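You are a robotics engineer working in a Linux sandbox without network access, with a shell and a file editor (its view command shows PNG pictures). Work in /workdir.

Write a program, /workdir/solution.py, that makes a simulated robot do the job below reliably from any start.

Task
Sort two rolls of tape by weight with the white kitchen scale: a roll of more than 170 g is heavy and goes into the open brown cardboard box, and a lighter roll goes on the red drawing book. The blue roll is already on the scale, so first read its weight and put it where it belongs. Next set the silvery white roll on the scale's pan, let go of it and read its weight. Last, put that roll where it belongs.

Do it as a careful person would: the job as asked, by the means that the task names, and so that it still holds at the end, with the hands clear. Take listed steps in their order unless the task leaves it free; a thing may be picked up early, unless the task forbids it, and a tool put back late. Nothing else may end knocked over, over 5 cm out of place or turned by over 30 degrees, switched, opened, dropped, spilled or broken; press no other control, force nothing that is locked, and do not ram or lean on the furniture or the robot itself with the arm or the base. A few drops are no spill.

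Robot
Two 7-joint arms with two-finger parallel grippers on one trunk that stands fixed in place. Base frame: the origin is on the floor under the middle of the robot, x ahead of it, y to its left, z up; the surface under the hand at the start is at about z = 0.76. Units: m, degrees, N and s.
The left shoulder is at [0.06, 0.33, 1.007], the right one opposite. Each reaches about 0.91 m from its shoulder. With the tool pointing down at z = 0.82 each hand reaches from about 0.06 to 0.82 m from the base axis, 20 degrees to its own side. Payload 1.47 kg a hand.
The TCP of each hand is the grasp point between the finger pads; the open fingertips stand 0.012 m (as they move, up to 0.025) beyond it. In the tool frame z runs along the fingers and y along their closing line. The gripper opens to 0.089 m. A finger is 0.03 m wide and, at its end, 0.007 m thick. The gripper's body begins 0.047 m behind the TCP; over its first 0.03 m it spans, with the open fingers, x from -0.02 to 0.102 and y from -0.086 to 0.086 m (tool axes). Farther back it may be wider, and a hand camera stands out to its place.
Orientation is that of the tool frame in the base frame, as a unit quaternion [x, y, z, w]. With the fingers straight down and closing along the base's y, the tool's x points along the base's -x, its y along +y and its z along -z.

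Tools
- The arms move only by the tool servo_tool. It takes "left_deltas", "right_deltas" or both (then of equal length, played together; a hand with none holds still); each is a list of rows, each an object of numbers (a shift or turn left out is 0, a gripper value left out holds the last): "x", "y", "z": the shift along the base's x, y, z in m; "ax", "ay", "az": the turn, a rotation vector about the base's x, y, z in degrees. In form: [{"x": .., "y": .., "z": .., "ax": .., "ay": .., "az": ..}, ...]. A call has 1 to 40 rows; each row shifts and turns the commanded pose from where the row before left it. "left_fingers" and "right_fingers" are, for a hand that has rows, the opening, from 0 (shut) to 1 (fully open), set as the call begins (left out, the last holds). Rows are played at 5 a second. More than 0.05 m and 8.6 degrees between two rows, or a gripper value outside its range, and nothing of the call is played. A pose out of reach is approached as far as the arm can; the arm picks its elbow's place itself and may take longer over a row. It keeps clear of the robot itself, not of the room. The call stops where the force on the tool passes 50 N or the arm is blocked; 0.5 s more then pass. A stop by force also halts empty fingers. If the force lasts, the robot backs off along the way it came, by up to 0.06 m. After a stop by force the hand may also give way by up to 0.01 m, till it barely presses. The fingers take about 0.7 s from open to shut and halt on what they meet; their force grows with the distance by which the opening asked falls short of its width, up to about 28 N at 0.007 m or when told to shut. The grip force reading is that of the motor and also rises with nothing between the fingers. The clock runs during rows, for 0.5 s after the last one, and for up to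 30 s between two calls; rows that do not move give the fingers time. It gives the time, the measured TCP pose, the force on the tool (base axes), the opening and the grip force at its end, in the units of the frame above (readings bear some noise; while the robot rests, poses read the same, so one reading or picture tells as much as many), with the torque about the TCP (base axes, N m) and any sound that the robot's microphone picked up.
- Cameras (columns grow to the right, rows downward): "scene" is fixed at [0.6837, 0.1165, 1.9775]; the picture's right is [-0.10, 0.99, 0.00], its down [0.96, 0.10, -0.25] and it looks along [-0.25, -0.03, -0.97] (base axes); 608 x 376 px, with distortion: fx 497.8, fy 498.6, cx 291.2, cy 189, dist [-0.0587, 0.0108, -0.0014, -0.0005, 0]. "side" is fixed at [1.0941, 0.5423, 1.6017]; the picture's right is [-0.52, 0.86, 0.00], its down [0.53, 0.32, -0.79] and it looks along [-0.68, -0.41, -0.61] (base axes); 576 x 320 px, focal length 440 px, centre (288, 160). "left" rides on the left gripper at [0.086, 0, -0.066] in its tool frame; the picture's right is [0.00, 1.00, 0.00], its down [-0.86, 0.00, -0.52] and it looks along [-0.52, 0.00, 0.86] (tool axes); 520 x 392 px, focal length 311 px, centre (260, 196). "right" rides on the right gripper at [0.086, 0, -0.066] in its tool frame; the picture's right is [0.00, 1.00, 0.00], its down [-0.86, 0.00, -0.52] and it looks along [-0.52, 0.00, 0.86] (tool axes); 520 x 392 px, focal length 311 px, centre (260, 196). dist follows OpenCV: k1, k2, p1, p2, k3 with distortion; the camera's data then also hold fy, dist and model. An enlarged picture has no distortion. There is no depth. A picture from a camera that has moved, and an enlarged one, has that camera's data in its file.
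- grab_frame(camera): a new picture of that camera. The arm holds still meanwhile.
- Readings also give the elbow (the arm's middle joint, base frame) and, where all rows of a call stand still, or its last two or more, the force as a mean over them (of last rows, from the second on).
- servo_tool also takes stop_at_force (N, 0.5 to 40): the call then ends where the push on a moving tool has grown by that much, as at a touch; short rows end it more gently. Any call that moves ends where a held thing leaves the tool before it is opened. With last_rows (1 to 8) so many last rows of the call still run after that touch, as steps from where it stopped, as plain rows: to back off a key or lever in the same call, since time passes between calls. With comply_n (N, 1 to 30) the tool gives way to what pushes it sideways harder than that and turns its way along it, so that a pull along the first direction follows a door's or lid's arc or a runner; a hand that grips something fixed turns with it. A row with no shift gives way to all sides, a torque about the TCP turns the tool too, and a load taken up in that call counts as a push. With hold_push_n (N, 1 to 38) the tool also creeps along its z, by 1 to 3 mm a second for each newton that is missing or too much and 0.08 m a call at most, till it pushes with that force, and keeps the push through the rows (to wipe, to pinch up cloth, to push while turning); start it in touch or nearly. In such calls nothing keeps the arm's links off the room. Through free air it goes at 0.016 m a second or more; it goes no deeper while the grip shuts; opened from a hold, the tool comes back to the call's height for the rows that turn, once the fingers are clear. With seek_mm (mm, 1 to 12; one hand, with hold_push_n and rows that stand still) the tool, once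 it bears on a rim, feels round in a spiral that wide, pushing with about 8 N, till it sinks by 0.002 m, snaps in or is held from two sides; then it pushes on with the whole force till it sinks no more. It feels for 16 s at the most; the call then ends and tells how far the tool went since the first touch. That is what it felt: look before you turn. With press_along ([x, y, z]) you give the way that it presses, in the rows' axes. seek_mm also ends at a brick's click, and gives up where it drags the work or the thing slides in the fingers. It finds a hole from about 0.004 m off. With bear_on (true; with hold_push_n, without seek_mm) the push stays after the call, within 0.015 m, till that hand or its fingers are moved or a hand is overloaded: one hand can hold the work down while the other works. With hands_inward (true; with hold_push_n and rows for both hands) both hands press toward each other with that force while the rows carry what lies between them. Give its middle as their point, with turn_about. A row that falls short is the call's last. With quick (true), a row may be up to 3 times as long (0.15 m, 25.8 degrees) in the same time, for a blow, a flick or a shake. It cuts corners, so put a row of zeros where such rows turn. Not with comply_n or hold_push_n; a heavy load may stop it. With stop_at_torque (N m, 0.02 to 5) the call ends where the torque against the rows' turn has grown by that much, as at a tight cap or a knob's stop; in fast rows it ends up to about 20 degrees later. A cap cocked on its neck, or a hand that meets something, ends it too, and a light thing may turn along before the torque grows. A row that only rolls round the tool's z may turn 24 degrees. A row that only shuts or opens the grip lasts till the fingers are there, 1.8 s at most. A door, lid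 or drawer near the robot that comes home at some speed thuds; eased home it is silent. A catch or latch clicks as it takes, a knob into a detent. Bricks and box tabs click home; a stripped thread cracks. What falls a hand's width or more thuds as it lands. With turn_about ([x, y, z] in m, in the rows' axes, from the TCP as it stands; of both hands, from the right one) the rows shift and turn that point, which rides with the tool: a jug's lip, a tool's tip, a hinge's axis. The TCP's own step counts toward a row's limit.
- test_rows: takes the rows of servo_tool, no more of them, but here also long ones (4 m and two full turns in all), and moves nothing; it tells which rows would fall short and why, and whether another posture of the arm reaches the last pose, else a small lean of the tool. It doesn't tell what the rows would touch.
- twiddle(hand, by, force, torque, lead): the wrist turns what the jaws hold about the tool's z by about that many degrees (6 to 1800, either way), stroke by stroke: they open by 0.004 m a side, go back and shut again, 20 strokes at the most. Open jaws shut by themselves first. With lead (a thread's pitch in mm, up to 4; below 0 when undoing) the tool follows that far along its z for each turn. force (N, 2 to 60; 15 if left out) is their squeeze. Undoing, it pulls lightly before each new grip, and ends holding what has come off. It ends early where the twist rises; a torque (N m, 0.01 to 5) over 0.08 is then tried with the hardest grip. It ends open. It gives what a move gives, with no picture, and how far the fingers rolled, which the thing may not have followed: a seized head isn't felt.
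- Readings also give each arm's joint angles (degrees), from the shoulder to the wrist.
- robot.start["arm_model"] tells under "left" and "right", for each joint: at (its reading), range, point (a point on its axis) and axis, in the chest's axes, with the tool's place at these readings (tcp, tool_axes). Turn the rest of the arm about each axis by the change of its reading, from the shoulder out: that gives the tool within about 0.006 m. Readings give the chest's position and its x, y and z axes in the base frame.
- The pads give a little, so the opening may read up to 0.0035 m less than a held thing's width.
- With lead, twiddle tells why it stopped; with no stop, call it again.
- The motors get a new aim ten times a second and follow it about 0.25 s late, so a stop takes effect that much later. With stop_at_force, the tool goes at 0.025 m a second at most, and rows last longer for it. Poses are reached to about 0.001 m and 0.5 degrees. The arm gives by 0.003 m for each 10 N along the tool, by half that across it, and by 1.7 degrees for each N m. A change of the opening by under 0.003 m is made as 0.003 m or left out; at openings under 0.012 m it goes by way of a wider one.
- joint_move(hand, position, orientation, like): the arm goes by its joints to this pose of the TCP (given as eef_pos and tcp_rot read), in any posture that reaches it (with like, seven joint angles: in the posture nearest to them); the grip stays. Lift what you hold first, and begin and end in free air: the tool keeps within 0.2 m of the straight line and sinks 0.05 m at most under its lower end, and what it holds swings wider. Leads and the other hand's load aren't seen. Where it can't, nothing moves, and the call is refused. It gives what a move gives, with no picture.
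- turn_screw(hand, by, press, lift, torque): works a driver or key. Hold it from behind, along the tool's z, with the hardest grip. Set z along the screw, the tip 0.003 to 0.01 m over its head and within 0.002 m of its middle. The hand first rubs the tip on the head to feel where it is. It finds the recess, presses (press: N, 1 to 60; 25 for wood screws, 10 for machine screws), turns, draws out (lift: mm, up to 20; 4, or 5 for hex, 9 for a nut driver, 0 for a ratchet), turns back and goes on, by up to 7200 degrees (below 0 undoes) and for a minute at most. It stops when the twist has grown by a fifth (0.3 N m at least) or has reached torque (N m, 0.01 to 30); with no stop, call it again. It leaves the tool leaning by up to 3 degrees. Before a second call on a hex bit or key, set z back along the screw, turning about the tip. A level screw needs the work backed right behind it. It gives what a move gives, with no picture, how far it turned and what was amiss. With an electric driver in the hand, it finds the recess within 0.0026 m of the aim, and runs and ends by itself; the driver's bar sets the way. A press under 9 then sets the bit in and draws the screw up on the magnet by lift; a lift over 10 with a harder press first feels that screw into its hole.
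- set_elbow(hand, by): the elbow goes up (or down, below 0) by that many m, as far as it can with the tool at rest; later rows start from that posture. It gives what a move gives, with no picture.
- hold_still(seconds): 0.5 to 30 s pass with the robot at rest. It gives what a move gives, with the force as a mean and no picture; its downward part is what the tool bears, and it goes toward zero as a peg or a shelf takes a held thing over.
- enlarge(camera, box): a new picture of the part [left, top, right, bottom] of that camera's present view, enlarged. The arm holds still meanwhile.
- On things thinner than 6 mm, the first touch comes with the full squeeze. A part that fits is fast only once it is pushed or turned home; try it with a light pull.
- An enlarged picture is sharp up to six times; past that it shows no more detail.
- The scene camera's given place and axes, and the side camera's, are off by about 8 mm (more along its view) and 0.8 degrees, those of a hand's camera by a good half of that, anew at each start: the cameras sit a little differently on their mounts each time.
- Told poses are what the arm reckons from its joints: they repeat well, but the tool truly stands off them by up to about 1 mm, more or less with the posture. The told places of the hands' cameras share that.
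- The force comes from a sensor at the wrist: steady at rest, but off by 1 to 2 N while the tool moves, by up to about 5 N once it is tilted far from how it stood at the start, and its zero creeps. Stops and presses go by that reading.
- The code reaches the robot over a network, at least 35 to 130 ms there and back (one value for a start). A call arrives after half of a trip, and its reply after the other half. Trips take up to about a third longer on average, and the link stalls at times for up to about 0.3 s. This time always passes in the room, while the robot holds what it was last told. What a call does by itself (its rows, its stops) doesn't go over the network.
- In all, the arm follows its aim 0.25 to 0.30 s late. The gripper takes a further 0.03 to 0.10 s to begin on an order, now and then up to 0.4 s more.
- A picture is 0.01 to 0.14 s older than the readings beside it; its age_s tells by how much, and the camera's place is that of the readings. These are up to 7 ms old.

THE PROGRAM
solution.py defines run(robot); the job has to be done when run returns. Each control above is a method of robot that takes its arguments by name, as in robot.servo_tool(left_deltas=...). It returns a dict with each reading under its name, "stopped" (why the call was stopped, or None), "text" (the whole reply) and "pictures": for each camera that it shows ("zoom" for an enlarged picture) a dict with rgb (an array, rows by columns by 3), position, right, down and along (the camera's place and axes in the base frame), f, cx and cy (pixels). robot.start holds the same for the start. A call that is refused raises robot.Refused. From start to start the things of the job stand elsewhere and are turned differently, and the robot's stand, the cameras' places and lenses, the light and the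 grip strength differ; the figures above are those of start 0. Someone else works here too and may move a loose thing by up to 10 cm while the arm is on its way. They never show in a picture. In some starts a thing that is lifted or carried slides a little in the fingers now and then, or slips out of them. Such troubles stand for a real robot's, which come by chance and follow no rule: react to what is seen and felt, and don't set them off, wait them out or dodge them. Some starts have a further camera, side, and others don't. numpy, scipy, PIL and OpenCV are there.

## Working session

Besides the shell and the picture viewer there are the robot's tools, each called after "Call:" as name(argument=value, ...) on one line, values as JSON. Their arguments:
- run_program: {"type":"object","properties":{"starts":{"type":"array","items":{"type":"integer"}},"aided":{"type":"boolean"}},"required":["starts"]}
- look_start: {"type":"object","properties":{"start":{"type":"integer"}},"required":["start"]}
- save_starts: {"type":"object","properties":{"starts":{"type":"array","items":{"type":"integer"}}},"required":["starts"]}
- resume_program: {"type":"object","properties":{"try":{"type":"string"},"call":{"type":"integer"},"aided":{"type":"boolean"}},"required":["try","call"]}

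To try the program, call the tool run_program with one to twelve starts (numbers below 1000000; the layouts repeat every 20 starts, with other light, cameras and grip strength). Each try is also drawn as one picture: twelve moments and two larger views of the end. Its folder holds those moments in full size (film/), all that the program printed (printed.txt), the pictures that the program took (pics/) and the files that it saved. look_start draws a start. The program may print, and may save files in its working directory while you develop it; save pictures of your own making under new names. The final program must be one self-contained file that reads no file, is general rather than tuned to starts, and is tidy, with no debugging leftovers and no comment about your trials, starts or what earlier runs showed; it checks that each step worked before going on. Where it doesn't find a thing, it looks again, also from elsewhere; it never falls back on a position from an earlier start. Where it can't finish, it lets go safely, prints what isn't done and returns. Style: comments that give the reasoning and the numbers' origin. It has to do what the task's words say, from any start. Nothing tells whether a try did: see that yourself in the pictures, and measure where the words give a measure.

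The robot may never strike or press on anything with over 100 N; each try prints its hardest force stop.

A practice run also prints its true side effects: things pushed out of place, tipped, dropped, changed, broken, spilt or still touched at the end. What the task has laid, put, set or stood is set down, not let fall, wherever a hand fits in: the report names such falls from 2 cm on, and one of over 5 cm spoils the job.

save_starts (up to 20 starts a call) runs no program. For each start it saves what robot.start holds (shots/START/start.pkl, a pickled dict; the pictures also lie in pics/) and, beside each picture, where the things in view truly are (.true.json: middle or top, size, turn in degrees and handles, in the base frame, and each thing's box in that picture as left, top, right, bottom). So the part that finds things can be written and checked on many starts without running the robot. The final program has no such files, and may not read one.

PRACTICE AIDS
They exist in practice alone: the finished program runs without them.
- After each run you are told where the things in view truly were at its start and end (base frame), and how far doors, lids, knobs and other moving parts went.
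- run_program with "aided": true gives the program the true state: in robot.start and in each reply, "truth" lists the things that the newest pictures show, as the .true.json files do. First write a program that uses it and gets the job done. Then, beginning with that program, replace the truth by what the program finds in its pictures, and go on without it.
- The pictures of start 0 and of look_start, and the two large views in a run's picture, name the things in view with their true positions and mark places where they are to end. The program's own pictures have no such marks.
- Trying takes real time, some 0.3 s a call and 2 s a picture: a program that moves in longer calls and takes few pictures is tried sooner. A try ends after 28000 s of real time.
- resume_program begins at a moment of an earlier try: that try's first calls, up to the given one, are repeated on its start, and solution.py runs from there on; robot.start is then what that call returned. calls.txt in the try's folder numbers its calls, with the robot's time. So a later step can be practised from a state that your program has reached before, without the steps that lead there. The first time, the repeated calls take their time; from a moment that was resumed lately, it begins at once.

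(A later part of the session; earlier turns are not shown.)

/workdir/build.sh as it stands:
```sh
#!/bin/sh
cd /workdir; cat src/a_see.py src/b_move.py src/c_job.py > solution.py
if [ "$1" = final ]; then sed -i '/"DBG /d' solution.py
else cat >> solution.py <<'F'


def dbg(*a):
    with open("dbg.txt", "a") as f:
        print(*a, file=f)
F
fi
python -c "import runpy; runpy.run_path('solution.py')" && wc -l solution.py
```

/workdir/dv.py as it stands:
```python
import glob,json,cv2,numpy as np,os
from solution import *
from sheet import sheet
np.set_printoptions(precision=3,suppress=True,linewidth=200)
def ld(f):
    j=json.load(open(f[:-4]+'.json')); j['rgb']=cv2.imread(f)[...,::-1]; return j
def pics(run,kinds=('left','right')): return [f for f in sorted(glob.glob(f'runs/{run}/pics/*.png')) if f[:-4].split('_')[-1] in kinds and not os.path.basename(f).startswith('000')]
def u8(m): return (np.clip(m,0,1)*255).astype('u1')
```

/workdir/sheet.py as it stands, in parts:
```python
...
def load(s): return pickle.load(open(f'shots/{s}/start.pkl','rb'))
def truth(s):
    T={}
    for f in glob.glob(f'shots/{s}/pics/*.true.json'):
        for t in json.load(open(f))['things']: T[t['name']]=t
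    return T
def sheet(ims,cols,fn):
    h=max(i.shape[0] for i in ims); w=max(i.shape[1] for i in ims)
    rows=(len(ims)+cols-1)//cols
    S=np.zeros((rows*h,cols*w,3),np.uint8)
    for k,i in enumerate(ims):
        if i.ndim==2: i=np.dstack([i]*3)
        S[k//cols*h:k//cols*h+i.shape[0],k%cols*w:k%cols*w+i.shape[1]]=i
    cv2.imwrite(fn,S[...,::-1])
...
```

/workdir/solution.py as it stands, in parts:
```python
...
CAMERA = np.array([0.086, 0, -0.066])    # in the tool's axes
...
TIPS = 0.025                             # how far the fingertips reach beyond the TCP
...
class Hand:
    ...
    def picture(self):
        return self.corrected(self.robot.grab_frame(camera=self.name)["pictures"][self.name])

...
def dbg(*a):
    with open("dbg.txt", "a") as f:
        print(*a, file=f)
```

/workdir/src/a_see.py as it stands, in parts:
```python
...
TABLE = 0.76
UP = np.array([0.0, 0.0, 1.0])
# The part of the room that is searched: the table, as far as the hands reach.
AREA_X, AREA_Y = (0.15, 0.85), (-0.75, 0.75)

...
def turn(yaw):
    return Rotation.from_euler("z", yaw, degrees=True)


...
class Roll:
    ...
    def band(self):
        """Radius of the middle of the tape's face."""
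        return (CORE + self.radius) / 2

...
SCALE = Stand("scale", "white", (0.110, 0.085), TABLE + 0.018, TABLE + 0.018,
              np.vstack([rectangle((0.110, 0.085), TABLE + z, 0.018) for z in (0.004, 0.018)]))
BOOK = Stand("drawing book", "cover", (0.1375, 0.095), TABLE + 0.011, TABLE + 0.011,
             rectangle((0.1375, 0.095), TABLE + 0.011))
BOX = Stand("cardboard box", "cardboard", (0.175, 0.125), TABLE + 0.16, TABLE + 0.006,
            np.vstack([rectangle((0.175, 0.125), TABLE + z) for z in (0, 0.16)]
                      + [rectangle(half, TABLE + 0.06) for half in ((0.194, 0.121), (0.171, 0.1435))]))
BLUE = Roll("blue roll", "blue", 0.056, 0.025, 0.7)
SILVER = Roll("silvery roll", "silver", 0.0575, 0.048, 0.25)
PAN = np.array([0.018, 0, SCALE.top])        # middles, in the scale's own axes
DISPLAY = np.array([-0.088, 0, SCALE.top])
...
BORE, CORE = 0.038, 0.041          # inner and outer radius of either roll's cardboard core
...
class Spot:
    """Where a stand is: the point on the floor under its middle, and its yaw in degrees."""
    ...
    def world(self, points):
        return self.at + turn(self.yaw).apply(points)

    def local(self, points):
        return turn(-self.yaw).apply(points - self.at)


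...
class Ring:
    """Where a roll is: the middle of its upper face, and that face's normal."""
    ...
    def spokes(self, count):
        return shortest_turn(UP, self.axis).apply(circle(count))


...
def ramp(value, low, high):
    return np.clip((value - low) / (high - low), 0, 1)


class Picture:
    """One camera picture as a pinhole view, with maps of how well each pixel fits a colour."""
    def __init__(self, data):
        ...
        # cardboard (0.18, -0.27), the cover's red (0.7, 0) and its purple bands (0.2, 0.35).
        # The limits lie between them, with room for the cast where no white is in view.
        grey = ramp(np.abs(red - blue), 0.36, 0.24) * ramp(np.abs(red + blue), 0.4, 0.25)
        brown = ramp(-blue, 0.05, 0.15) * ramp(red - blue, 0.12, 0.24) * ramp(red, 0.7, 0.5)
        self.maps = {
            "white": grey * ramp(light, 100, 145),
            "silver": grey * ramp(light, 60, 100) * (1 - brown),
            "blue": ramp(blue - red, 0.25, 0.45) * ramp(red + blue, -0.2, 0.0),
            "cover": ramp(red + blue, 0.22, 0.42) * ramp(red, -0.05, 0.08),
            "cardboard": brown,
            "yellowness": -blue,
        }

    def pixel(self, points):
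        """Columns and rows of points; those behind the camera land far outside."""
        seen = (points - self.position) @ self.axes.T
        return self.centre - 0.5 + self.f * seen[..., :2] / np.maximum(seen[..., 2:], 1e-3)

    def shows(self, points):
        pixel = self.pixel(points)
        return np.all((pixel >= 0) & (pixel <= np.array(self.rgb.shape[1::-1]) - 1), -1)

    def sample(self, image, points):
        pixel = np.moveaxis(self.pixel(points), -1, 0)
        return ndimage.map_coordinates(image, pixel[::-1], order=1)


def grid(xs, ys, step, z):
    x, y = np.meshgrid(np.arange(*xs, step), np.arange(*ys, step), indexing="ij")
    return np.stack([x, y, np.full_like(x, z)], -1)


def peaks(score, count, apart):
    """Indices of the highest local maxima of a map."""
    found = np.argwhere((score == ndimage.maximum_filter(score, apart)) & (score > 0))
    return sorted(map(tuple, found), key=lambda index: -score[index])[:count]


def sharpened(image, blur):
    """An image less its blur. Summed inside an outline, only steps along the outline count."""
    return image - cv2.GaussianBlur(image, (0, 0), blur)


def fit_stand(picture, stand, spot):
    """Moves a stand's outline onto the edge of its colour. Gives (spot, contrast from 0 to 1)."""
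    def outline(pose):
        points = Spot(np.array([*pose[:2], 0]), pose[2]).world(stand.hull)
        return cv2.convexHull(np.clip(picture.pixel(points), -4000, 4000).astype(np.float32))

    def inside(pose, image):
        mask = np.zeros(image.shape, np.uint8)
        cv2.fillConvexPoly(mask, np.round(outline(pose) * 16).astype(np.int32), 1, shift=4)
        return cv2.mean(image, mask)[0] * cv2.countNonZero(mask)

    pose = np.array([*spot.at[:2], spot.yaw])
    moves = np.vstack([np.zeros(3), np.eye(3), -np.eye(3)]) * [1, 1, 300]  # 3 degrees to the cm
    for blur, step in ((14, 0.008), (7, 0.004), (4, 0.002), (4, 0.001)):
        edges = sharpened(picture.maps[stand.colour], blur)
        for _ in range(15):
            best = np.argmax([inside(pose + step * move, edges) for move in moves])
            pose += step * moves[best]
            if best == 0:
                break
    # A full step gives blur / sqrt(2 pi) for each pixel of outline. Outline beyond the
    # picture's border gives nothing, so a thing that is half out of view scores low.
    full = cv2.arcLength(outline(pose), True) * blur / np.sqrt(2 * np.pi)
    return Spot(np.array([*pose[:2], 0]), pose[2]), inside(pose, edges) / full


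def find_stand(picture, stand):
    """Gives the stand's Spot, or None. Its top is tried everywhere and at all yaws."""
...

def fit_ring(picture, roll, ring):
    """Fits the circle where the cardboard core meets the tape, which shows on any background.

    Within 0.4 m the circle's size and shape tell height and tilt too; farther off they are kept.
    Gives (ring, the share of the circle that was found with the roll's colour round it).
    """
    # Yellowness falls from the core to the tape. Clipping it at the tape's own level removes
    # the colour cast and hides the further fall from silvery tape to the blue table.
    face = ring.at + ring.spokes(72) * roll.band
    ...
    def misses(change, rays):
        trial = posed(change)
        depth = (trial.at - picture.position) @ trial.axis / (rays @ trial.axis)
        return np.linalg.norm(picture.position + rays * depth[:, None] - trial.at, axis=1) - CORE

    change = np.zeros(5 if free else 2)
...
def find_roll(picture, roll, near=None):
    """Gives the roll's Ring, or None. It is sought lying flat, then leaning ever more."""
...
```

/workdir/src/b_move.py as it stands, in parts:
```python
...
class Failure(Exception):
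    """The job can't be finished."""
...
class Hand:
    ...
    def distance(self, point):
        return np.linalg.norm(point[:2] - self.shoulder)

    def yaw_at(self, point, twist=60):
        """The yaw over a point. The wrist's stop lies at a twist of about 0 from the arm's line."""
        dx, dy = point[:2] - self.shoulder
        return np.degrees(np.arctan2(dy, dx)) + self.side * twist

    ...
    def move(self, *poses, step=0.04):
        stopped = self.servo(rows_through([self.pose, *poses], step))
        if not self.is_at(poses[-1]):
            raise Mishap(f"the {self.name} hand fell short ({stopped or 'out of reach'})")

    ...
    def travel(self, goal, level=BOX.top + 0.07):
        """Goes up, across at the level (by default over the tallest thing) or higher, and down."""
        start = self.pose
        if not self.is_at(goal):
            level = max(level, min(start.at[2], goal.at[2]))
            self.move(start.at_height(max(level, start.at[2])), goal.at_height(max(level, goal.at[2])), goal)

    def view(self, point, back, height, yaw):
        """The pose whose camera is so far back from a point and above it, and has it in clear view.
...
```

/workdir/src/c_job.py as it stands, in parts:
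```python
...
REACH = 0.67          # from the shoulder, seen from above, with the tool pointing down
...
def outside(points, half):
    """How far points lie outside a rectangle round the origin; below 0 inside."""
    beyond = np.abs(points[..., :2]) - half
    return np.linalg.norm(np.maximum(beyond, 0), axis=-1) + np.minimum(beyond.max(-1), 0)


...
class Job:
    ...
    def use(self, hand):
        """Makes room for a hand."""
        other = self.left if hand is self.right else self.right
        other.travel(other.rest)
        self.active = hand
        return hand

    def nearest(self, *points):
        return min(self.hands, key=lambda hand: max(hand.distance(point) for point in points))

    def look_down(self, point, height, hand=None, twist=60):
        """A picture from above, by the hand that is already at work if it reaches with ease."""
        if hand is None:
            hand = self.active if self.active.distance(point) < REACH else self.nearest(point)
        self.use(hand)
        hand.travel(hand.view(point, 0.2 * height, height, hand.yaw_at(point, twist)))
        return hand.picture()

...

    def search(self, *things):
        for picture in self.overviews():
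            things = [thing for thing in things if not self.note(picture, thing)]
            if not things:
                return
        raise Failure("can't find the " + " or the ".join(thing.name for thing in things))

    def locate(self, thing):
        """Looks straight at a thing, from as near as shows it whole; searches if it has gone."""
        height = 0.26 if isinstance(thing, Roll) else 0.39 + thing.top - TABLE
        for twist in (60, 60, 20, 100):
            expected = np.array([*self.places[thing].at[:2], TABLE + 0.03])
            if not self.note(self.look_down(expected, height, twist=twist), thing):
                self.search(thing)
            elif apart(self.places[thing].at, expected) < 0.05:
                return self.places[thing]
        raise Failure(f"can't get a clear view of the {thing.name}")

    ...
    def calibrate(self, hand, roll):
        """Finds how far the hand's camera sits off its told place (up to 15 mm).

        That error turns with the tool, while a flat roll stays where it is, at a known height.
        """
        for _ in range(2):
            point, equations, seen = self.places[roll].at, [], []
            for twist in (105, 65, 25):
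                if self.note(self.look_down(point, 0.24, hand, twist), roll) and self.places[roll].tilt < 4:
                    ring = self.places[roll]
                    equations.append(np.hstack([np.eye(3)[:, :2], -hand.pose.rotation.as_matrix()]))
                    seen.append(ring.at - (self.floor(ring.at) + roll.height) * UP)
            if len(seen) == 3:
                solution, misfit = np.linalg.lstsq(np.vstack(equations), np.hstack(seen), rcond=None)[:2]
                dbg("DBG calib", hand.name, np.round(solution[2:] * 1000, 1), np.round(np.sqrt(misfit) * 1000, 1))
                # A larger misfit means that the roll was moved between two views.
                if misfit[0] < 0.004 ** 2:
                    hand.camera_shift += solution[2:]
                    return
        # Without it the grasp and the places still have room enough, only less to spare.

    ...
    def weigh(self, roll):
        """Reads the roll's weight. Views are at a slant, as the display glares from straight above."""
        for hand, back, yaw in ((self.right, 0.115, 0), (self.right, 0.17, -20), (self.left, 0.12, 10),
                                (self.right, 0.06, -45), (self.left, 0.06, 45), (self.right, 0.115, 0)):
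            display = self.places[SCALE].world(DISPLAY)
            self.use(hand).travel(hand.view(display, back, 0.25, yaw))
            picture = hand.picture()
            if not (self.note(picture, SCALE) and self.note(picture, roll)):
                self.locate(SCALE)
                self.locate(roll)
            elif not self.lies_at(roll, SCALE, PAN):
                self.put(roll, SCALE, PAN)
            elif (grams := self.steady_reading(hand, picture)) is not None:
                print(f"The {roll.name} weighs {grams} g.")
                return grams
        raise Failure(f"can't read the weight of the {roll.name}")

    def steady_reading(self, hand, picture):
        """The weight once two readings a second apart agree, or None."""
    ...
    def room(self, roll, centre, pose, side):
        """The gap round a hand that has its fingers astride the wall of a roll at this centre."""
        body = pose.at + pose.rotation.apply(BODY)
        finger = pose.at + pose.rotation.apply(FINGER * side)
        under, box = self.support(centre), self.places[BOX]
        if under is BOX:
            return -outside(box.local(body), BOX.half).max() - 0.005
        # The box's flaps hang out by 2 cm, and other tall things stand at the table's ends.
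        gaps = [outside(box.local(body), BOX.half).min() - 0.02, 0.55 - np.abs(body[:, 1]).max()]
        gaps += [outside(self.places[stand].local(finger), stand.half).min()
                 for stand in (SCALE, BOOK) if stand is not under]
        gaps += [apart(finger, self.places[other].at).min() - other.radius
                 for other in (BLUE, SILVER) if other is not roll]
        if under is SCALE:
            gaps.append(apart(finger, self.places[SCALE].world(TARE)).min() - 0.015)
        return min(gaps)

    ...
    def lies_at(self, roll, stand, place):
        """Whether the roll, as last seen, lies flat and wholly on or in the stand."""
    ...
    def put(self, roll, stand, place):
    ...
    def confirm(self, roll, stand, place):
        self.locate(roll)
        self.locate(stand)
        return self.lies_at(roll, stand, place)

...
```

View /workdir/pics/run.png

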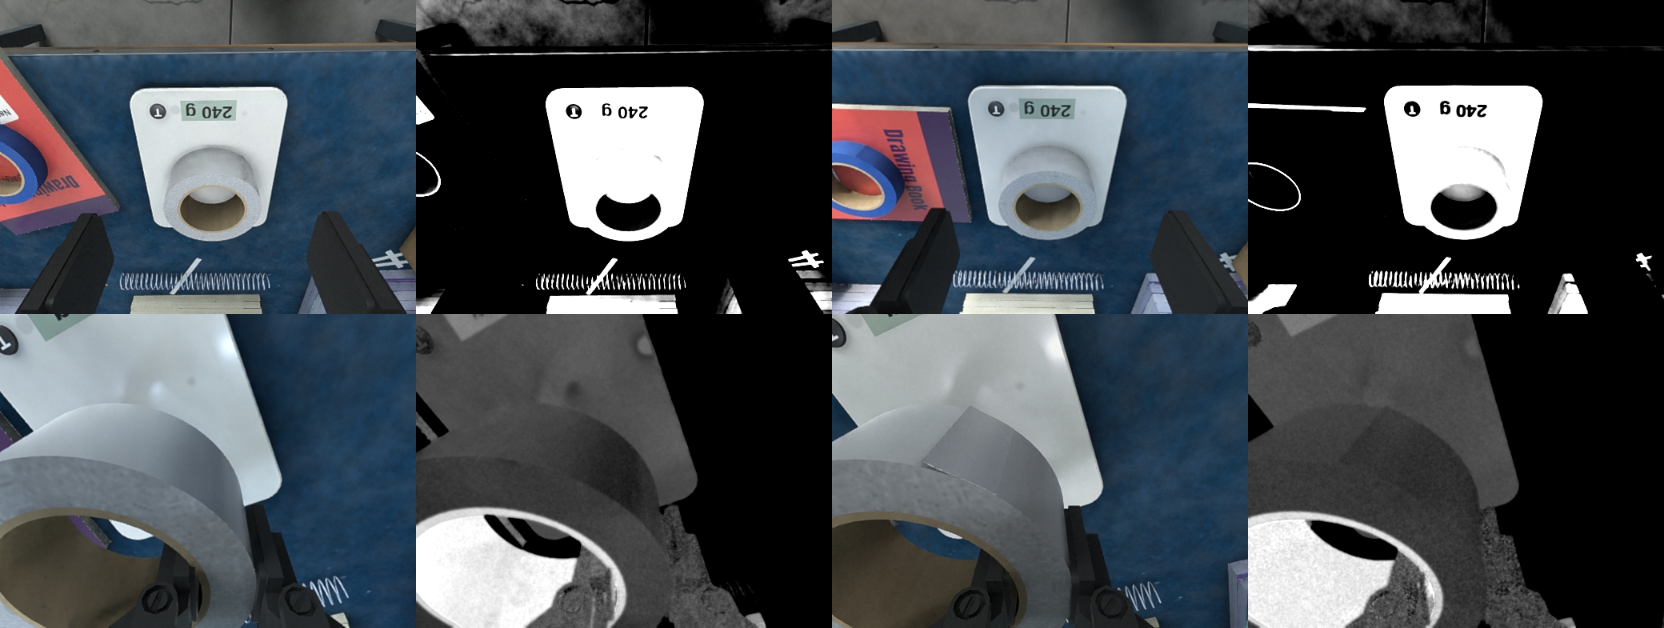

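```bash
cd /workdir; python - <<'E'
s=open('src/a_see.py').read()
s=s.replace('''        return np.linalg.norm(picture.position + rays * depth[:, None] - trial.at, axis=1) - CORE
''','''        # Dividing by the depth keeps the fit from shrinking its misses by nearing the camera.
        return (np.linalg.norm(picture.position + rays * depth[:, None] - trial.at, axis=1) - CORE) / depth
''')
open('src/a_see.py','w').write(s)
E
./build.sh; cat > t9.py <<'E'
from dv import *
AX=np.array([[0,1,0],[-.856,0,-.5175],[-.5175,0,.856]])
for run in sorted(os.listdir('runs')):
    if not run.startswith('009'): continue
    o=[]
    for f in pics(run):
        j=ld(f)
        if j['position'][2]>1.08: continue
        P=Picture(j)
        if P.rgb[350:390,250:270].mean()>255 or P.rgb[365:390,215:235].mean()>70 or P.rgb[365:390,290:310].mean()>70: continue
        R=Rotation.from_matrix(P.axes.T@AX); tcp=P.position-R.apply(CAMERA)
        best=[]
        for roll in (BLUE,SILVER):
            for side in (1,-1):
                e=Ring(tcp+R.apply([0,-side*roll.grip_radius,TIPS-.75*roll.height]),R.apply(-UP))
                if P.sample(P.maps[roll.colour],e.at+e.spokes(36)*roll.band).mean()<.15: continue
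                r,q=fit_ring(P,roll,e); best.append((q,roll.name[0],side,np.round((r.at-e.at)*1000),round(r.tilt,1)))
        if best: o.append('%.2f %s %d %s %.1f'%max(best,key=lambda b:b[0]))
    print(run,' | '.join(o))
E
python t9.py
cat > t10.py <<'E'
from dv import *
import solution as S, sheet as SH, sys, pickle
def tru(T,st):
    if st is SCALE: return np.array(T['kitchen scale pan']['top'][:2])-[.018,0],0
    t=T['drawing book' if st is BOOK else 'open cardboard box']
    return np.array(t['centre'][:2]),t['yaw']+(90 if st is BOOK else 0)
def cases(prefix):
    for run in sorted(os.listdir('runs')):
        if not run.startswith(prefix): continue
        T=SH.truth(int(run.split('start')[1])%20)
        for f in pics(run):
            j=ld(f)
            if j['position'][2]<1.02: continue
            P=Picture(j)
            yield f,P,T
if __name__=='__main__':
    for f,P,T in cases(tuple(sys.argv[1:])):
        for st in (SCALE,BOOK,BOX):
            c,y=tru(T,st); sp=Spot(np.r_[c,0],y); px=P.pixel(sp.world(st.hull))
            vis=P.shows(sp.world(st.hull)).all() and px[:,1].max()<300
            r=find_stand(P,st); e=None if r is None else np.linalg.norm(r.at[:2]-c)
            if vis and (e is None or e>.02): print('MISS',f[5:],st.name,r and r.at,round(fit_stand(P,st,sp)[1],2))
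            elif e is not None and e>.025: print('FALSE',f[5:],st.name,r.at,round(e,3),round(fit_stand(P,st,r)[1],2))
E
time python t10.py 008 009 | head -50
```

```text
891 solution.py
009_start0 0.39 b 1 [  0.   3. -21.] 18.9 | 0.64 b 1 [3. 0. 2.] 0.5 | 0.35 s 1 [2. 1. 1.] 0.9
009_start19 0.43 b 1 [ -0.  -0. -21.] 16.6 | 0.57 b 1 [ 1. -2.  4.] 0.3 | 0.32 s -1 [3. 0. 3.] 0.7 | 0.32 s 1 [ 2. -0.  3.] 1.2 | 0.25 s 1 [-2.  2.  2.] 1.0
009_start2 0.68 b 1 [ 3. -0. -5.] 0.1 | 0.72 b 1 [ 3. -1. -9.] 0.5 | 0.43 b 1 [ 6. -0. -6.] 11.2 | 0.00 b -1 [0. 0. 0.] 0.2 | 0.68 b 1 [ 3. -1. -6.] 0.3
009_start29 0.42 b 1 [-11.  13. -20.] 68.4 | 0.71 b 1 [7. 4. 2.] 0.9 | 0.00 s 1 [0. 0. 0.] 0.2 | 0.24 s 1 [1. 4. 4.] 1.3
009_start3 0.61 b 1 [-0. -1. -2.] 0.9 | 0.00 b -1 [0. 0. 0.] 0.4
009_start34 
009_start48 0.83 b 1 [  5.   2. -15.] 0.3 | 0.28 s -1 [ 1. -3. -1.] 0.9 | 0.36 s -1 [ 3.  1. -4.] 0.5
009_start5 0.60 b 1 [ 1. -1.  5.] 0.3 | 0.31 s -1 [ 0. -3.  4.] 0.6 | 0.22 s 1 [ 3. -3.  7.] 0.4
FALSE 008_start1/pics/067_left.png scale [0.727 0.244 0.   ] 0.49 0.27
FALSE 008_start1/pics/103_left.png scale [0.799 0.209 0.   ] 0.526 0.3
FALSE 008_start1/pics/132_left.png scale [0.798 0.211 0.   ] 0.526 0.3
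FALSE 009_start0/pics/010_right.png drawing book [ 0.497 -0.324  0.   ] 0.066 0.31
FALSE 009_start0/pics/023_left.png drawing book [ 0.489 -0.32   0.   ] 0.057 0.35
MISS 009_start0/pics/098_right.png scale [ 0.498 -0.026  0.   ] 0.65
MISS 009_start19/pics/127_right.png scale [ 0.904 -0.127  0.   ] 0.61
FALSE 009_start2/pics/161_left.png scale [0.706 0.28  0.   ] 0.429 0.3
FALSE 009_start2/pics/186_left.png scale [0.705 0.28  0.   ] 0.428 0.3
FALSE 009_start3/pics/099_left.png scale [0.667 0.168 0.   ] 0.428 0.3
FALSE 009_start3/pics/101_left.png drawing book [ 0.401 -0.415  0.   ] 0.056 0.28
FALSE 009_start3/pics/126_left.png scale [0.666 0.184 0.   ] 0.438 0.32
MISS 009_start34/pics/007_right.png drawing book [ 0.581 -0.628  0.   ] 0.45
FALSE 009_start34/pics/034_right.png scale [ 0.742 -0.641  0.   ] 0.628 0.36
FALSE 009_start34/pics/072_right.png scale [ 0.752 -0.697  0.   ] 0.683 0.3
FALSE 009_start48/pics/026_right.png drawing book [ 0.569 -0.314  0.   ] 0.054 0.4
FALSE 009_start48/pics/031_right.png drawing book [ 0.566 -0.314  0.   ] 0.052 0.29
MISS 009_start5/pics/106_right.png scale [ 0.861 -0.132  0.   ] 0.55
FALSE 009_start5/pics/113_left.png scale [0.73  0.155 0.   ] 0.429 0.3
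FALSE 009_start5/pics/139_left.png scale [0.73  0.154 0.   ] 0.428 0.31
real	1m42.725s
user	1m41.609s
sys	0m0.300s
```

```bash
cd /workdir; python - <<'E'
s=open('src/a_see.py').read()
a=s.index('def fit_stand'); b=s.index('def fit_ring')
s=s[:a]+'''def silhouette(picture, stand, spot):
    """The stand's outline in the picture, and a mask of the pixels inside it."""
    outline = cv2.convexHull(np.clip(picture.pixel(spot.world(stand.hull)), -4000, 4000).astype(np.float32))
    mask = np.zeros(picture.rgb.shape[:2], np.uint8)
    return outline, cv2.fillConvexPoly(mask, np.round(outline * 16).astype(np.int32), 1, shift=4)


def fit_stand(picture, stand, spot, stages):
    """Moves a stand's outline onto the edge of its colour, in stages of (blur, step)."""
    def total(image, trial):
        mask = silhouette(picture, stand, trial)[1]
        return cv2.mean(image, mask)[0] * cv2.countNonZero(mask)

    moves = np.vstack([np.zeros(3), np.eye(3), -np.eye(3)])
    for blur, step in stages:
        edges = sharpened(picture.maps[stand.colour], blur)
        for _ in range(12):
            # A turn of 3 degrees moves the outline about as far as a shift of 1 cm.
            trials = [Spot(spot.at + step * move * [1, 1, 0], spot.yaw + 300 * step * move[2]) for move in moves]
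            best = np.argmax([total(edges, trial) for trial in trials])
            spot = trials[best]
            if best == 0:
                break
    return spot


def likeness(picture, stand, spot):
    """From 0 to 1: how well the stand's colour fills its outline, and ends all along it."""
    outline, mask = silhouette(picture, stand, spot)
    colour = picture.maps[stand.colour]
    inner, outer = (cv2.distanceTransform(part, cv2.DIST_L2, 3) for part in (mask, 1 - mask))
    bands = [(depth > 2) & (depth <= 6) for depth in (inner, outer)]
    if not all(band.any() for band in bands):
        return 0
    in_view = min(1, bands[1].sum() / (4 * cv2.arcLength(outline, True)))
    return (colour[bands[0]].mean() - colour[bands[1]].mean(), colour[mask > 0].mean(), in_view)


def find_stand(picture, stand):
    """Gives the stand's Spot, or None. Its top is tried everywhere and at all yaws."""
    step = 0.006
    points = grid(AREA_X, AREA_Y, step, stand.top)
    edges = picture.sample(sharpened(picture.maps[stand.colour], 14), points)
    reach = step * np.ceil(np.hypot(*stand.half) / step)
    patch = grid(*[(-reach, reach + step / 2)] * 2, step, 0)
    yaws = np.arange(-90, 90, 10)
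    shapes = [np.all(np.abs(patch @ turn(yaw).as_matrix())[..., :2] < stand.half, -1) for yaw in yaws]
    scores = np.array([cv2.filter2D(edges, -1, shape.astype(np.float32), borderType=cv2.BORDER_CONSTANT)
                       for shape in shapes])
    stages = ((14, 0.008), (7, 0.004), (4, 0.002), (4, 0.001))
    fits = [fit_stand(picture, stand, Spot(points[at] * [1, 1, 0], yaws[scores.argmax(0)[at]]), stages)
            for at in peaks(scores.max(0), 3, 15)]
    return fits


'''+s[b:]
open('src/a_see.py','w').write(s)
E
./build.sh; cat > t11.py <<'E'
from t10 import *
from multiprocessing import Pool
cv2.setNumThreads(1)
def one(a):
    f,s=a; T=SH.truth(s%20); P=Picture(ld(f)); out=[]
    for st in (SCALE,BOOK,BOX):
        c,y=tru(T,st); sp=Spot(np.r_[c,0],y); px=P.pixel(sp.world(st.hull))
        vis=P.shows(sp.world(st.hull)).all() and px[:,1].max()<300
        for r in find_stand(P,st):
            l=likeness(P,st,r)
            if l: out.append((f,st.name,vis,np.linalg.norm(r.at[:2]-c),*l,*r.at[:2]))
    return out
A=[(f,int(run.split('start')[1])) for run in sorted(os.listdir('runs')) if run[:3] in('008','009') for f in pics(run) if ld(f)['position'][2]>1.02]
with Pool(os.cpu_count()) as p: O=sum(p.map(one,A),[])
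pickle.dump(O,open('stands.pkl','wb'))
for n in (SCALE.name,BOOK.name,BOX.name):
    t=np.array([o[4:7] for o in O if o[1]==n and o[2] and o[3]<.02]); print(n,len(t),'true pct 0/5/50',np.percentile(t,[0,5,50],axis=0).T.ravel(),np.percentile(t.prod(1),[0,5,50]))
    F=sorted([o for o in O if o[1]==n and o[3]>.025],key=lambda o:-np.prod(o[4:7]))[:6]
    for o in F: print('   ',o[0][5:],np.array(o[3:]),round(np.prod(o[4:7]),2))
E
nproc; time python t11.py
```

```text
902 solution.py
2
scale 61 true pct 0/5/50 [0.585 0.715 0.983 0.738 0.757 0.867 0.837 0.97  1.   ] [0.427 0.605 0.8  ]
    009_start19/pics/127_right.png [ 0.446  0.719  0.945  1.     0.904 -0.127] 0.68
    009_start0/pics/128_right.png [ 0.046  0.572  0.834  1.     0.506 -0.025] 0.48
    009_start29/pics/134_right.png [ 0.049  0.569  0.835  1.     0.508 -0.07 ] 0.47
    009_start0/pics/098_right.png [ 0.038  0.551  0.848  1.     0.498 -0.026] 0.47
    009_start19/pics/127_right.png [ 0.044  0.572  0.808  1.     0.504 -0.082] 0.46
    009_start3/pics/092_right.png [ 0.418  0.792  0.995  0.58   0.778 -0.134] 0.46
drawing book 24 true pct 0/5/50 [0.615 0.701 0.886 0.382 0.538 0.736 0.968 0.969 0.989] [0.235 0.4   0.641]
    009_start5/pics/142_right.png [ 0.337  0.798  0.96   0.563  0.496 -0.717] 0.43
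    009_start5/pics/072_right.png [ 0.337  0.797  0.962  0.562  0.495 -0.717] 0.43
    009_start2/pics/007_right.png [ 0.087  0.605  0.705  1.     0.508 -0.391] 0.43
    009_start0/pics/023_left.png [ 0.057  0.935  0.974  0.454  0.489 -0.32 ] 0.41
    009_start0/pics/060_right.png [ 0.317  0.765  0.883  0.604  0.597 -0.572] 0.41
    009_start3/pics/129_right.png [ 0.317  0.785  0.869  0.593  0.442 -0.705] 0.4
cardboard box 6 true pct 0/5/50 [0.631 0.672 0.83  0.955 0.955 0.997 0.947 0.956 0.988] [0.631 0.661 0.797]
    008_start1/pics/003_left.png [0.059 0.388 0.746 0.999 0.423 0.334] 0.29
    009_start19/pics/003_left.png [0.066 0.375 0.753 1.    0.532 0.334] 0.28
    009_start5/pics/003_left.png [0.069 0.38  0.739 1.    0.482 0.28 ] 0.28
    009_start29/pics/003_left.png [0.082 0.368 0.748 1.    0.576 0.34 ] 0.28
    009_start5/pics/139_left.png [0.074 0.521 0.78  0.651 0.376 0.279] 0.26
    009_start5/pics/113_left.png [0.072 0.43  0.718 0.823 0.487 0.28 ] 0.25
real	0m57.505s
user	1m44.923s
sys	0m1.133s
```

```bash
cd /workdir; cat > t12.py <<'E'
from dv import *
import pickle
O=pickle.load(open('stands.pkl','rb'))
T=sorted([o for o in O if o[1]==BOOK.name and o[2] and o[3]<.02],key=lambda o:np.prod(o[4:7]))[:2]
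print([(o[0],np.array(o[3:])) for o in T])
print([np.array(o[3:]) for o in O if '009_start34/pics/007' in o[0] and o[1]==BOOK.name],[np.array(o[3:]) for o in O if '009_start2/pics/007' in o[0] and o[1]==BOOK.name])
fs=[o[0] for o in T]+['runs/009_start2/pics/007_right.png','runs/009_start5/pics/142_right.png']
Ps=[Picture(ld(f)) for f in fs]
sheet([cv2.resize(i,None,fx=.8,fy=.8) for i in [P.rgb.astype('u1') for P in Ps]+[u8(P.maps['cover']) for P in Ps]],4,'pics/run.png')
E
python t12.py
```

```text
[('runs/009_start34/pics/007_right.png', array([ 0.004,  0.615,  0.382,  1.   ,  0.47 , -0.382])), ('runs/009_start34/pics/042_right.png', array([ 0.005,  0.736,  0.515,  1.   ,  0.469, -0.382]))]
[array([ 0.004,  0.615,  0.382,  1.   ,  0.47 , -0.382]), array([ 0.269,  0.527,  0.411,  1.   ,  0.581, -0.628]), array([ 0.246,  0.359,  0.376,  1.   ,  0.687, -0.504])] [array([ 0.002,  0.872,  0.786,  1.   ,  0.506, -0.304]), array([ 0.087,  0.605,  0.705,  1.   ,  0.508, -0.391]), array([ 0.104,  0.472,  0.559,  1.   ,  0.502, -0.2  ])]
```

View /workdir/pics/run.png

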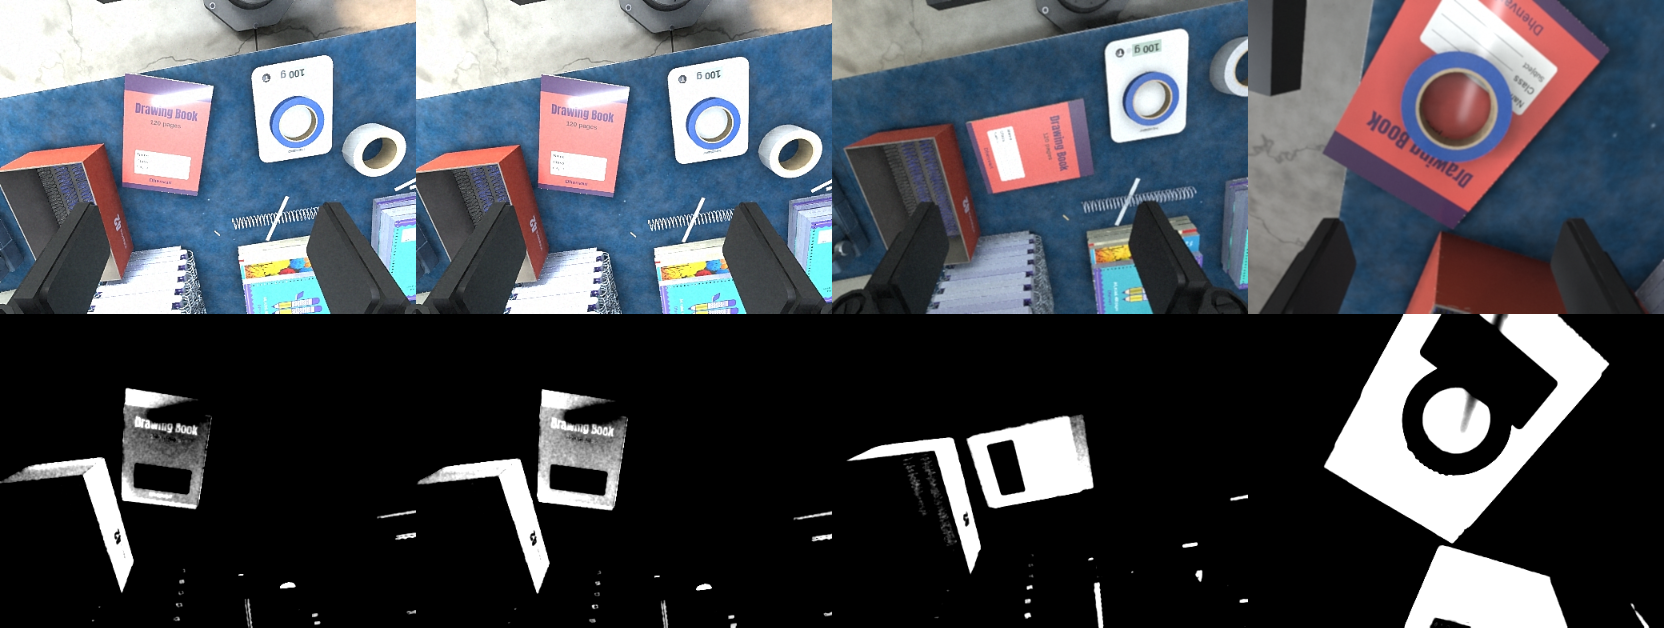

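```bash
cd /workdir; python - <<'E'
s=open('src/a_see.py').read()
s=s.replace('ramp(red + blue, 0.22, 0.42) * ramp(red, -0.05, 0.08)','ramp(red + blue, 0.13, 0.28) * ramp(red, -0.05, 0.08)')
s=s.replace('AREA_X, AREA_Y = (0.15, 0.85), (-0.75, 0.75)','AREA_X, AREA_Y = (0.15, 0.78), (-0.75, 0.75)')
s=s.replace('''    if not all(band.any() for band in bands):
        return 0
    in_view = min(1, bands[1].sum() / (4 * cv2.arcLength(outline, True)))
    return (colour[bands[0]].mean() - colour[bands[1]].mean(), colour[mask > 0].mean(), in_view)
''','''    # A part of an outline proves little: the corner of any red or white thing would fit it.
    if min(band.sum() for band in bands) <= 0.75 * 4 * cv2.arcLength(outline, True):
        return 0
    return (colour[bands[0]].mean() - colour[bands[1]].mean()) * colour[mask > 0].mean()
''')
s=s.replace('def find_stand(picture, stand):','def find_stand(picture, stand, last=None):')
s=s.replace('''    return fits
''','''    if last is not None:
        # From where it was last seen, the coarsest stage could only be led astray by a roll on it.
        fits.append(fit_stand(picture, stand, last, stages[1:]))
    rated = [(likeness(picture, stand, spot), spot) for spot in fits if spot.at[0] < AREA_X[1] - 0.05]
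    rating, spot = max(rated, key=lambda pair: pair[0], default=(0, None))
    dbg("DBG rating", stand.name, round(rating, 2))
    # The stand itself rates 0.5 or more, even with glare and a roll on it.
    return spot if rating > 0.4 else None
''')
open('src/a_see.py','w').write(s)
s=open('src/c_job.py').read()
a=s.index('    def look_down'); b=s.index('    def search')
s=s[:a]+'''    def look(self, hand, point, back, height, yaw):
        try:
            self.use(hand).travel(hand.view(point, back, height, yaw))
        except Mishap as mishap:
            print(f"Looking from where the hand is, as {mishap}.")
        return hand.picture()

    def look_down(self, point, height, twist=60):
        """A picture from above, by the hand that is already at work if it reaches."""
        hand = self.active if self.active.distance(point) < REACH else self.nearest(point)
        return self.look(hand, point, 0.2 * height, height, hand.yaw_at(point, twist))

    def overviews(self):
        """Pictures of the whole table: from above, by the fixed cameras, then at a slant."""
        for hand in self.hands:
            yield self.look(hand, np.array([0.39, 0.27 * hand.side, TABLE]), 0.11, 0.6, 10 * hand.side)
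        self.use(self.left)
        for camera in ("scene", "side"):
            if camera in self.robot.start["pictures"]:
                yield Picture(self.robot.grab_frame(camera=camera)["pictures"][camera])
        for hand in self.hands:
            for y, yaw in ((0.0, 0), (0.0, 70), (0.3, 40), (0.3, 90), (0.3, 140)):
                yield self.look(hand, np.array([0.45, y * hand.side, TABLE]), 0.2, 0.45, yaw * hand.side)

    def note(self, picture, thing):
        """Notes where the picture shows a thing, and gives whether it does."""
        if isinstance(thing, Roll):
            place = find_roll(picture, thing)
        else:
            place = find_stand(picture, thing, self.places.get(thing))
        if place is not None:
            self.places[thing] = place
        dbg("DBG note", thing.name, place and np.round(place.at, 3), place and round(getattr(place, "tilt", None) or getattr(place, "yaw", 0), 1))
        return place is not None

'''+s[b:]
s=s.replace('height, twist=twist), thing)','height, twist), thing)')
s=s.replace('''                if self.note(self.look_down(point, 0.24, hand, twist), roll) and self.places[roll].tilt < 4:
''','''                picture = self.look(hand, point, 0.05, 0.24, hand.yaw_at(point, twist))
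                if self.note(picture, roll) and self.places[roll].tilt < 4:
''')
a=s.index('            display = self.places[SCALE].world(DISPLAY)'); b=s.index('        raise Failure(f"can\'t read')
s=s[:a]+'''            picture = self.look(hand, self.places[SCALE].world(DISPLAY), back, 0.25, yaw)
            if self.note(picture, SCALE) and self.note(picture, roll) and self.lies_at(roll, SCALE, PAN):
                grams = self.steady_reading(hand, picture)
                if grams is not None:
                    print(f"The {roll.name} weighs {grams} g.")
                    return grams
            elif not self.confirm(roll, SCALE, PAN):
                self.put(roll, SCALE, PAN)
'''+s[b:]
s=s.replace('''        # The box's flaps hang out by 2 cm, and other tall things stand at the table's ends.
        gaps = [outside(box.local(body), BOX.half).min() - 0.02, 0.55 - np.abs(body[:, 1]).max()]
''','''        # The box's flaps hang out by 2 cm. Other tall things may stand close to the stands'
        # outer sides, so the table counts as free only across the width that these take up.
        span = np.hstack([self.places[stand].world(stand.hull)[:, 1] for stand in (BOX, SCALE, BOOK)])
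        gaps = [outside(box.local(body), BOX.half).min() - 0.02,
                body[:, 1].min() - span.min() + 0.015, span.max() - body[:, 1].max() + 0.015]
''')
open('src/c_job.py','w').write(s)
E
./build.sh; cat > t11.py <<'E'
from t10 import *
from multiprocessing import Pool
cv2.setNumThreads(1); S.dbg=lambda *a:None
def one(a):
    f,s=a; T=SH.truth(s%20); P=Picture(ld(f)); out=[]
    for st in (SCALE,BOOK,BOX):
        c,y=tru(T,st); sp=Spot(np.r_[c,0],y); px=P.pixel(sp.world(st.hull))
        vis=P.shows(sp.world(st.hull)).all() and px[:,1].max()<300
        r=find_stand(P,st,Spot(sp.at+np.r_[np.random.randn(2)*.005,0],y)); e=None if r is None else np.linalg.norm(r.at[:2]-c)
        if vis and (e is None or e>.02): print('MISS',f[5:],st.name,r and r.at,round(likeness(P,st,sp),2))
        elif e is not None and e>.025: print('FALSE',f[5:],st.name,r.at,round(e,3),round(likeness(P,st,r),2))
        elif e is not None: out.append((st.name,likeness(P,st,r),e))
    return out
A=[(f,int(run.split('start')[1])) for run in sorted(os.listdir('runs')) if run[:3] in sys.argv[1:] for f in pics(run,('left','right','scene','side')) if ld(f)['position'][2]>1.02]
with Pool(2) as p: O=sum(p.map(one,A),[])
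for n in (SCALE.name,BOOK.name,BOX.name): t=np.array([o[1:] for o in O if o[0]==n]); print(n,len(t),np.percentile(t,[0,5,50,100],axis=0).T)
E
python t11.py 008 009
python - <<'E'
import pickle,glob,re,numpy as np
m=pickle.load(open('/workdir/shots/1/start.pkl','rb'))['arm_model']
for h in ('left','right'):
    J=m[h]['joints'] if 'joints' in m[h] else m[h]
    print(h,[j['range'] for j in J])
    A=np.array([eval(re.findall(r'\[[^\]]*\]',l)[1]) for f in glob.glob('/workdir/runs/009*/dbg.txt') for l in open(f) if l.startswith('DBG servo '+h)])
    print(A.min(0),A.max(0))
E
```

```text
911 solution.py
scale 85 [[0.451 0.519 0.785 0.991]
 [0.001 0.002 0.005 0.017]]
drawing book 77 [[0.402 0.531 0.665 0.834]
 [0.    0.002 0.006 0.015]]
cardboard box 25 [[0.495 0.607 0.85  0.995]
 [0.002 0.002 0.007 0.011]]Traceback (most recent call last):
  File "<stdin>", line 5, in <module>
TypeError: string indices must be integers, not 'str'
```

```bash
cd /workdir; python - <<'E'
import pickle,glob,re,numpy as np
m=pickle.load(open('/workdir/shots/1/start.pkl','rb'))['arm_model']
for h in ('left','right'):
    print(h,re.findall(r"'range': (\[[^\]]*\])",str(m[h])))
    A=np.array([eval(re.findall(r'\[[^\]]*\]',l)[1]) for f in glob.glob('/workdir/runs/009*/dbg.txt') for l in open(f) if l.startswith('DBG servo '+h)])
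    print(A.min(0),A.max(0))
    E=np.array([eval(re.findall(r'\[[^\]]*\]',l)[2]) for f in glob.glob('/workdir/runs/009*/dbg.txt') for l in open(f) if l.startswith('DBG servo '+h)])
    print(E.min(0),E.max(0))
E
cat > sm.sh <<'E'
#!/bin/sh
# summary of a batch
cd /workdir
for d in runs/$1*; do echo "== $d: $(grep -c note $d/dbg.txt) notes; None: $(grep 'None None' $d/dbg.txt | cut -d' ' -f3 | tr '\n' ' ') minrating $(grep rating $d/dbg.txt | awk '$NF>0.4{print $NF}' | sort -n | head -1)"; grep -E "plan|held [0-9]|touch -?[0-9]" $d/dbg.txt | sed 's/DBG //; s/\[[^]]*,[^]]*\]//; s/  */ /g' | tr '\n' ';'; echo; grep -E "left the tool|blocked|passed|sound|heard" $d/dbg.txt | sed 's/\[[^]]*,[^]]*\]//g' | cut -c1-200; done
E
chmod +x sm.sh
```

```text
left ['[[-175.0, 175.0]']
[  -4.8  -44.5  -58.7   25.   -27.7   30.5 -164.9] [ 78.1  44.9  19.7 167.3  26.6 123.  -83.4]
[-0.095   0.1501  1.1781] [0.247  0.4832 1.305 ]
right ['[[-175.0, 175.0]']
[ -23.9  -46.   -51.    24.1  -23.7   31.  -173.6] [ 63.8  54.1  26.6 157.4  34.9 121.8 -40.7]
[-0.0661 -0.4891  1.1359] [ 0.297  -0.1451  1.3049]
```

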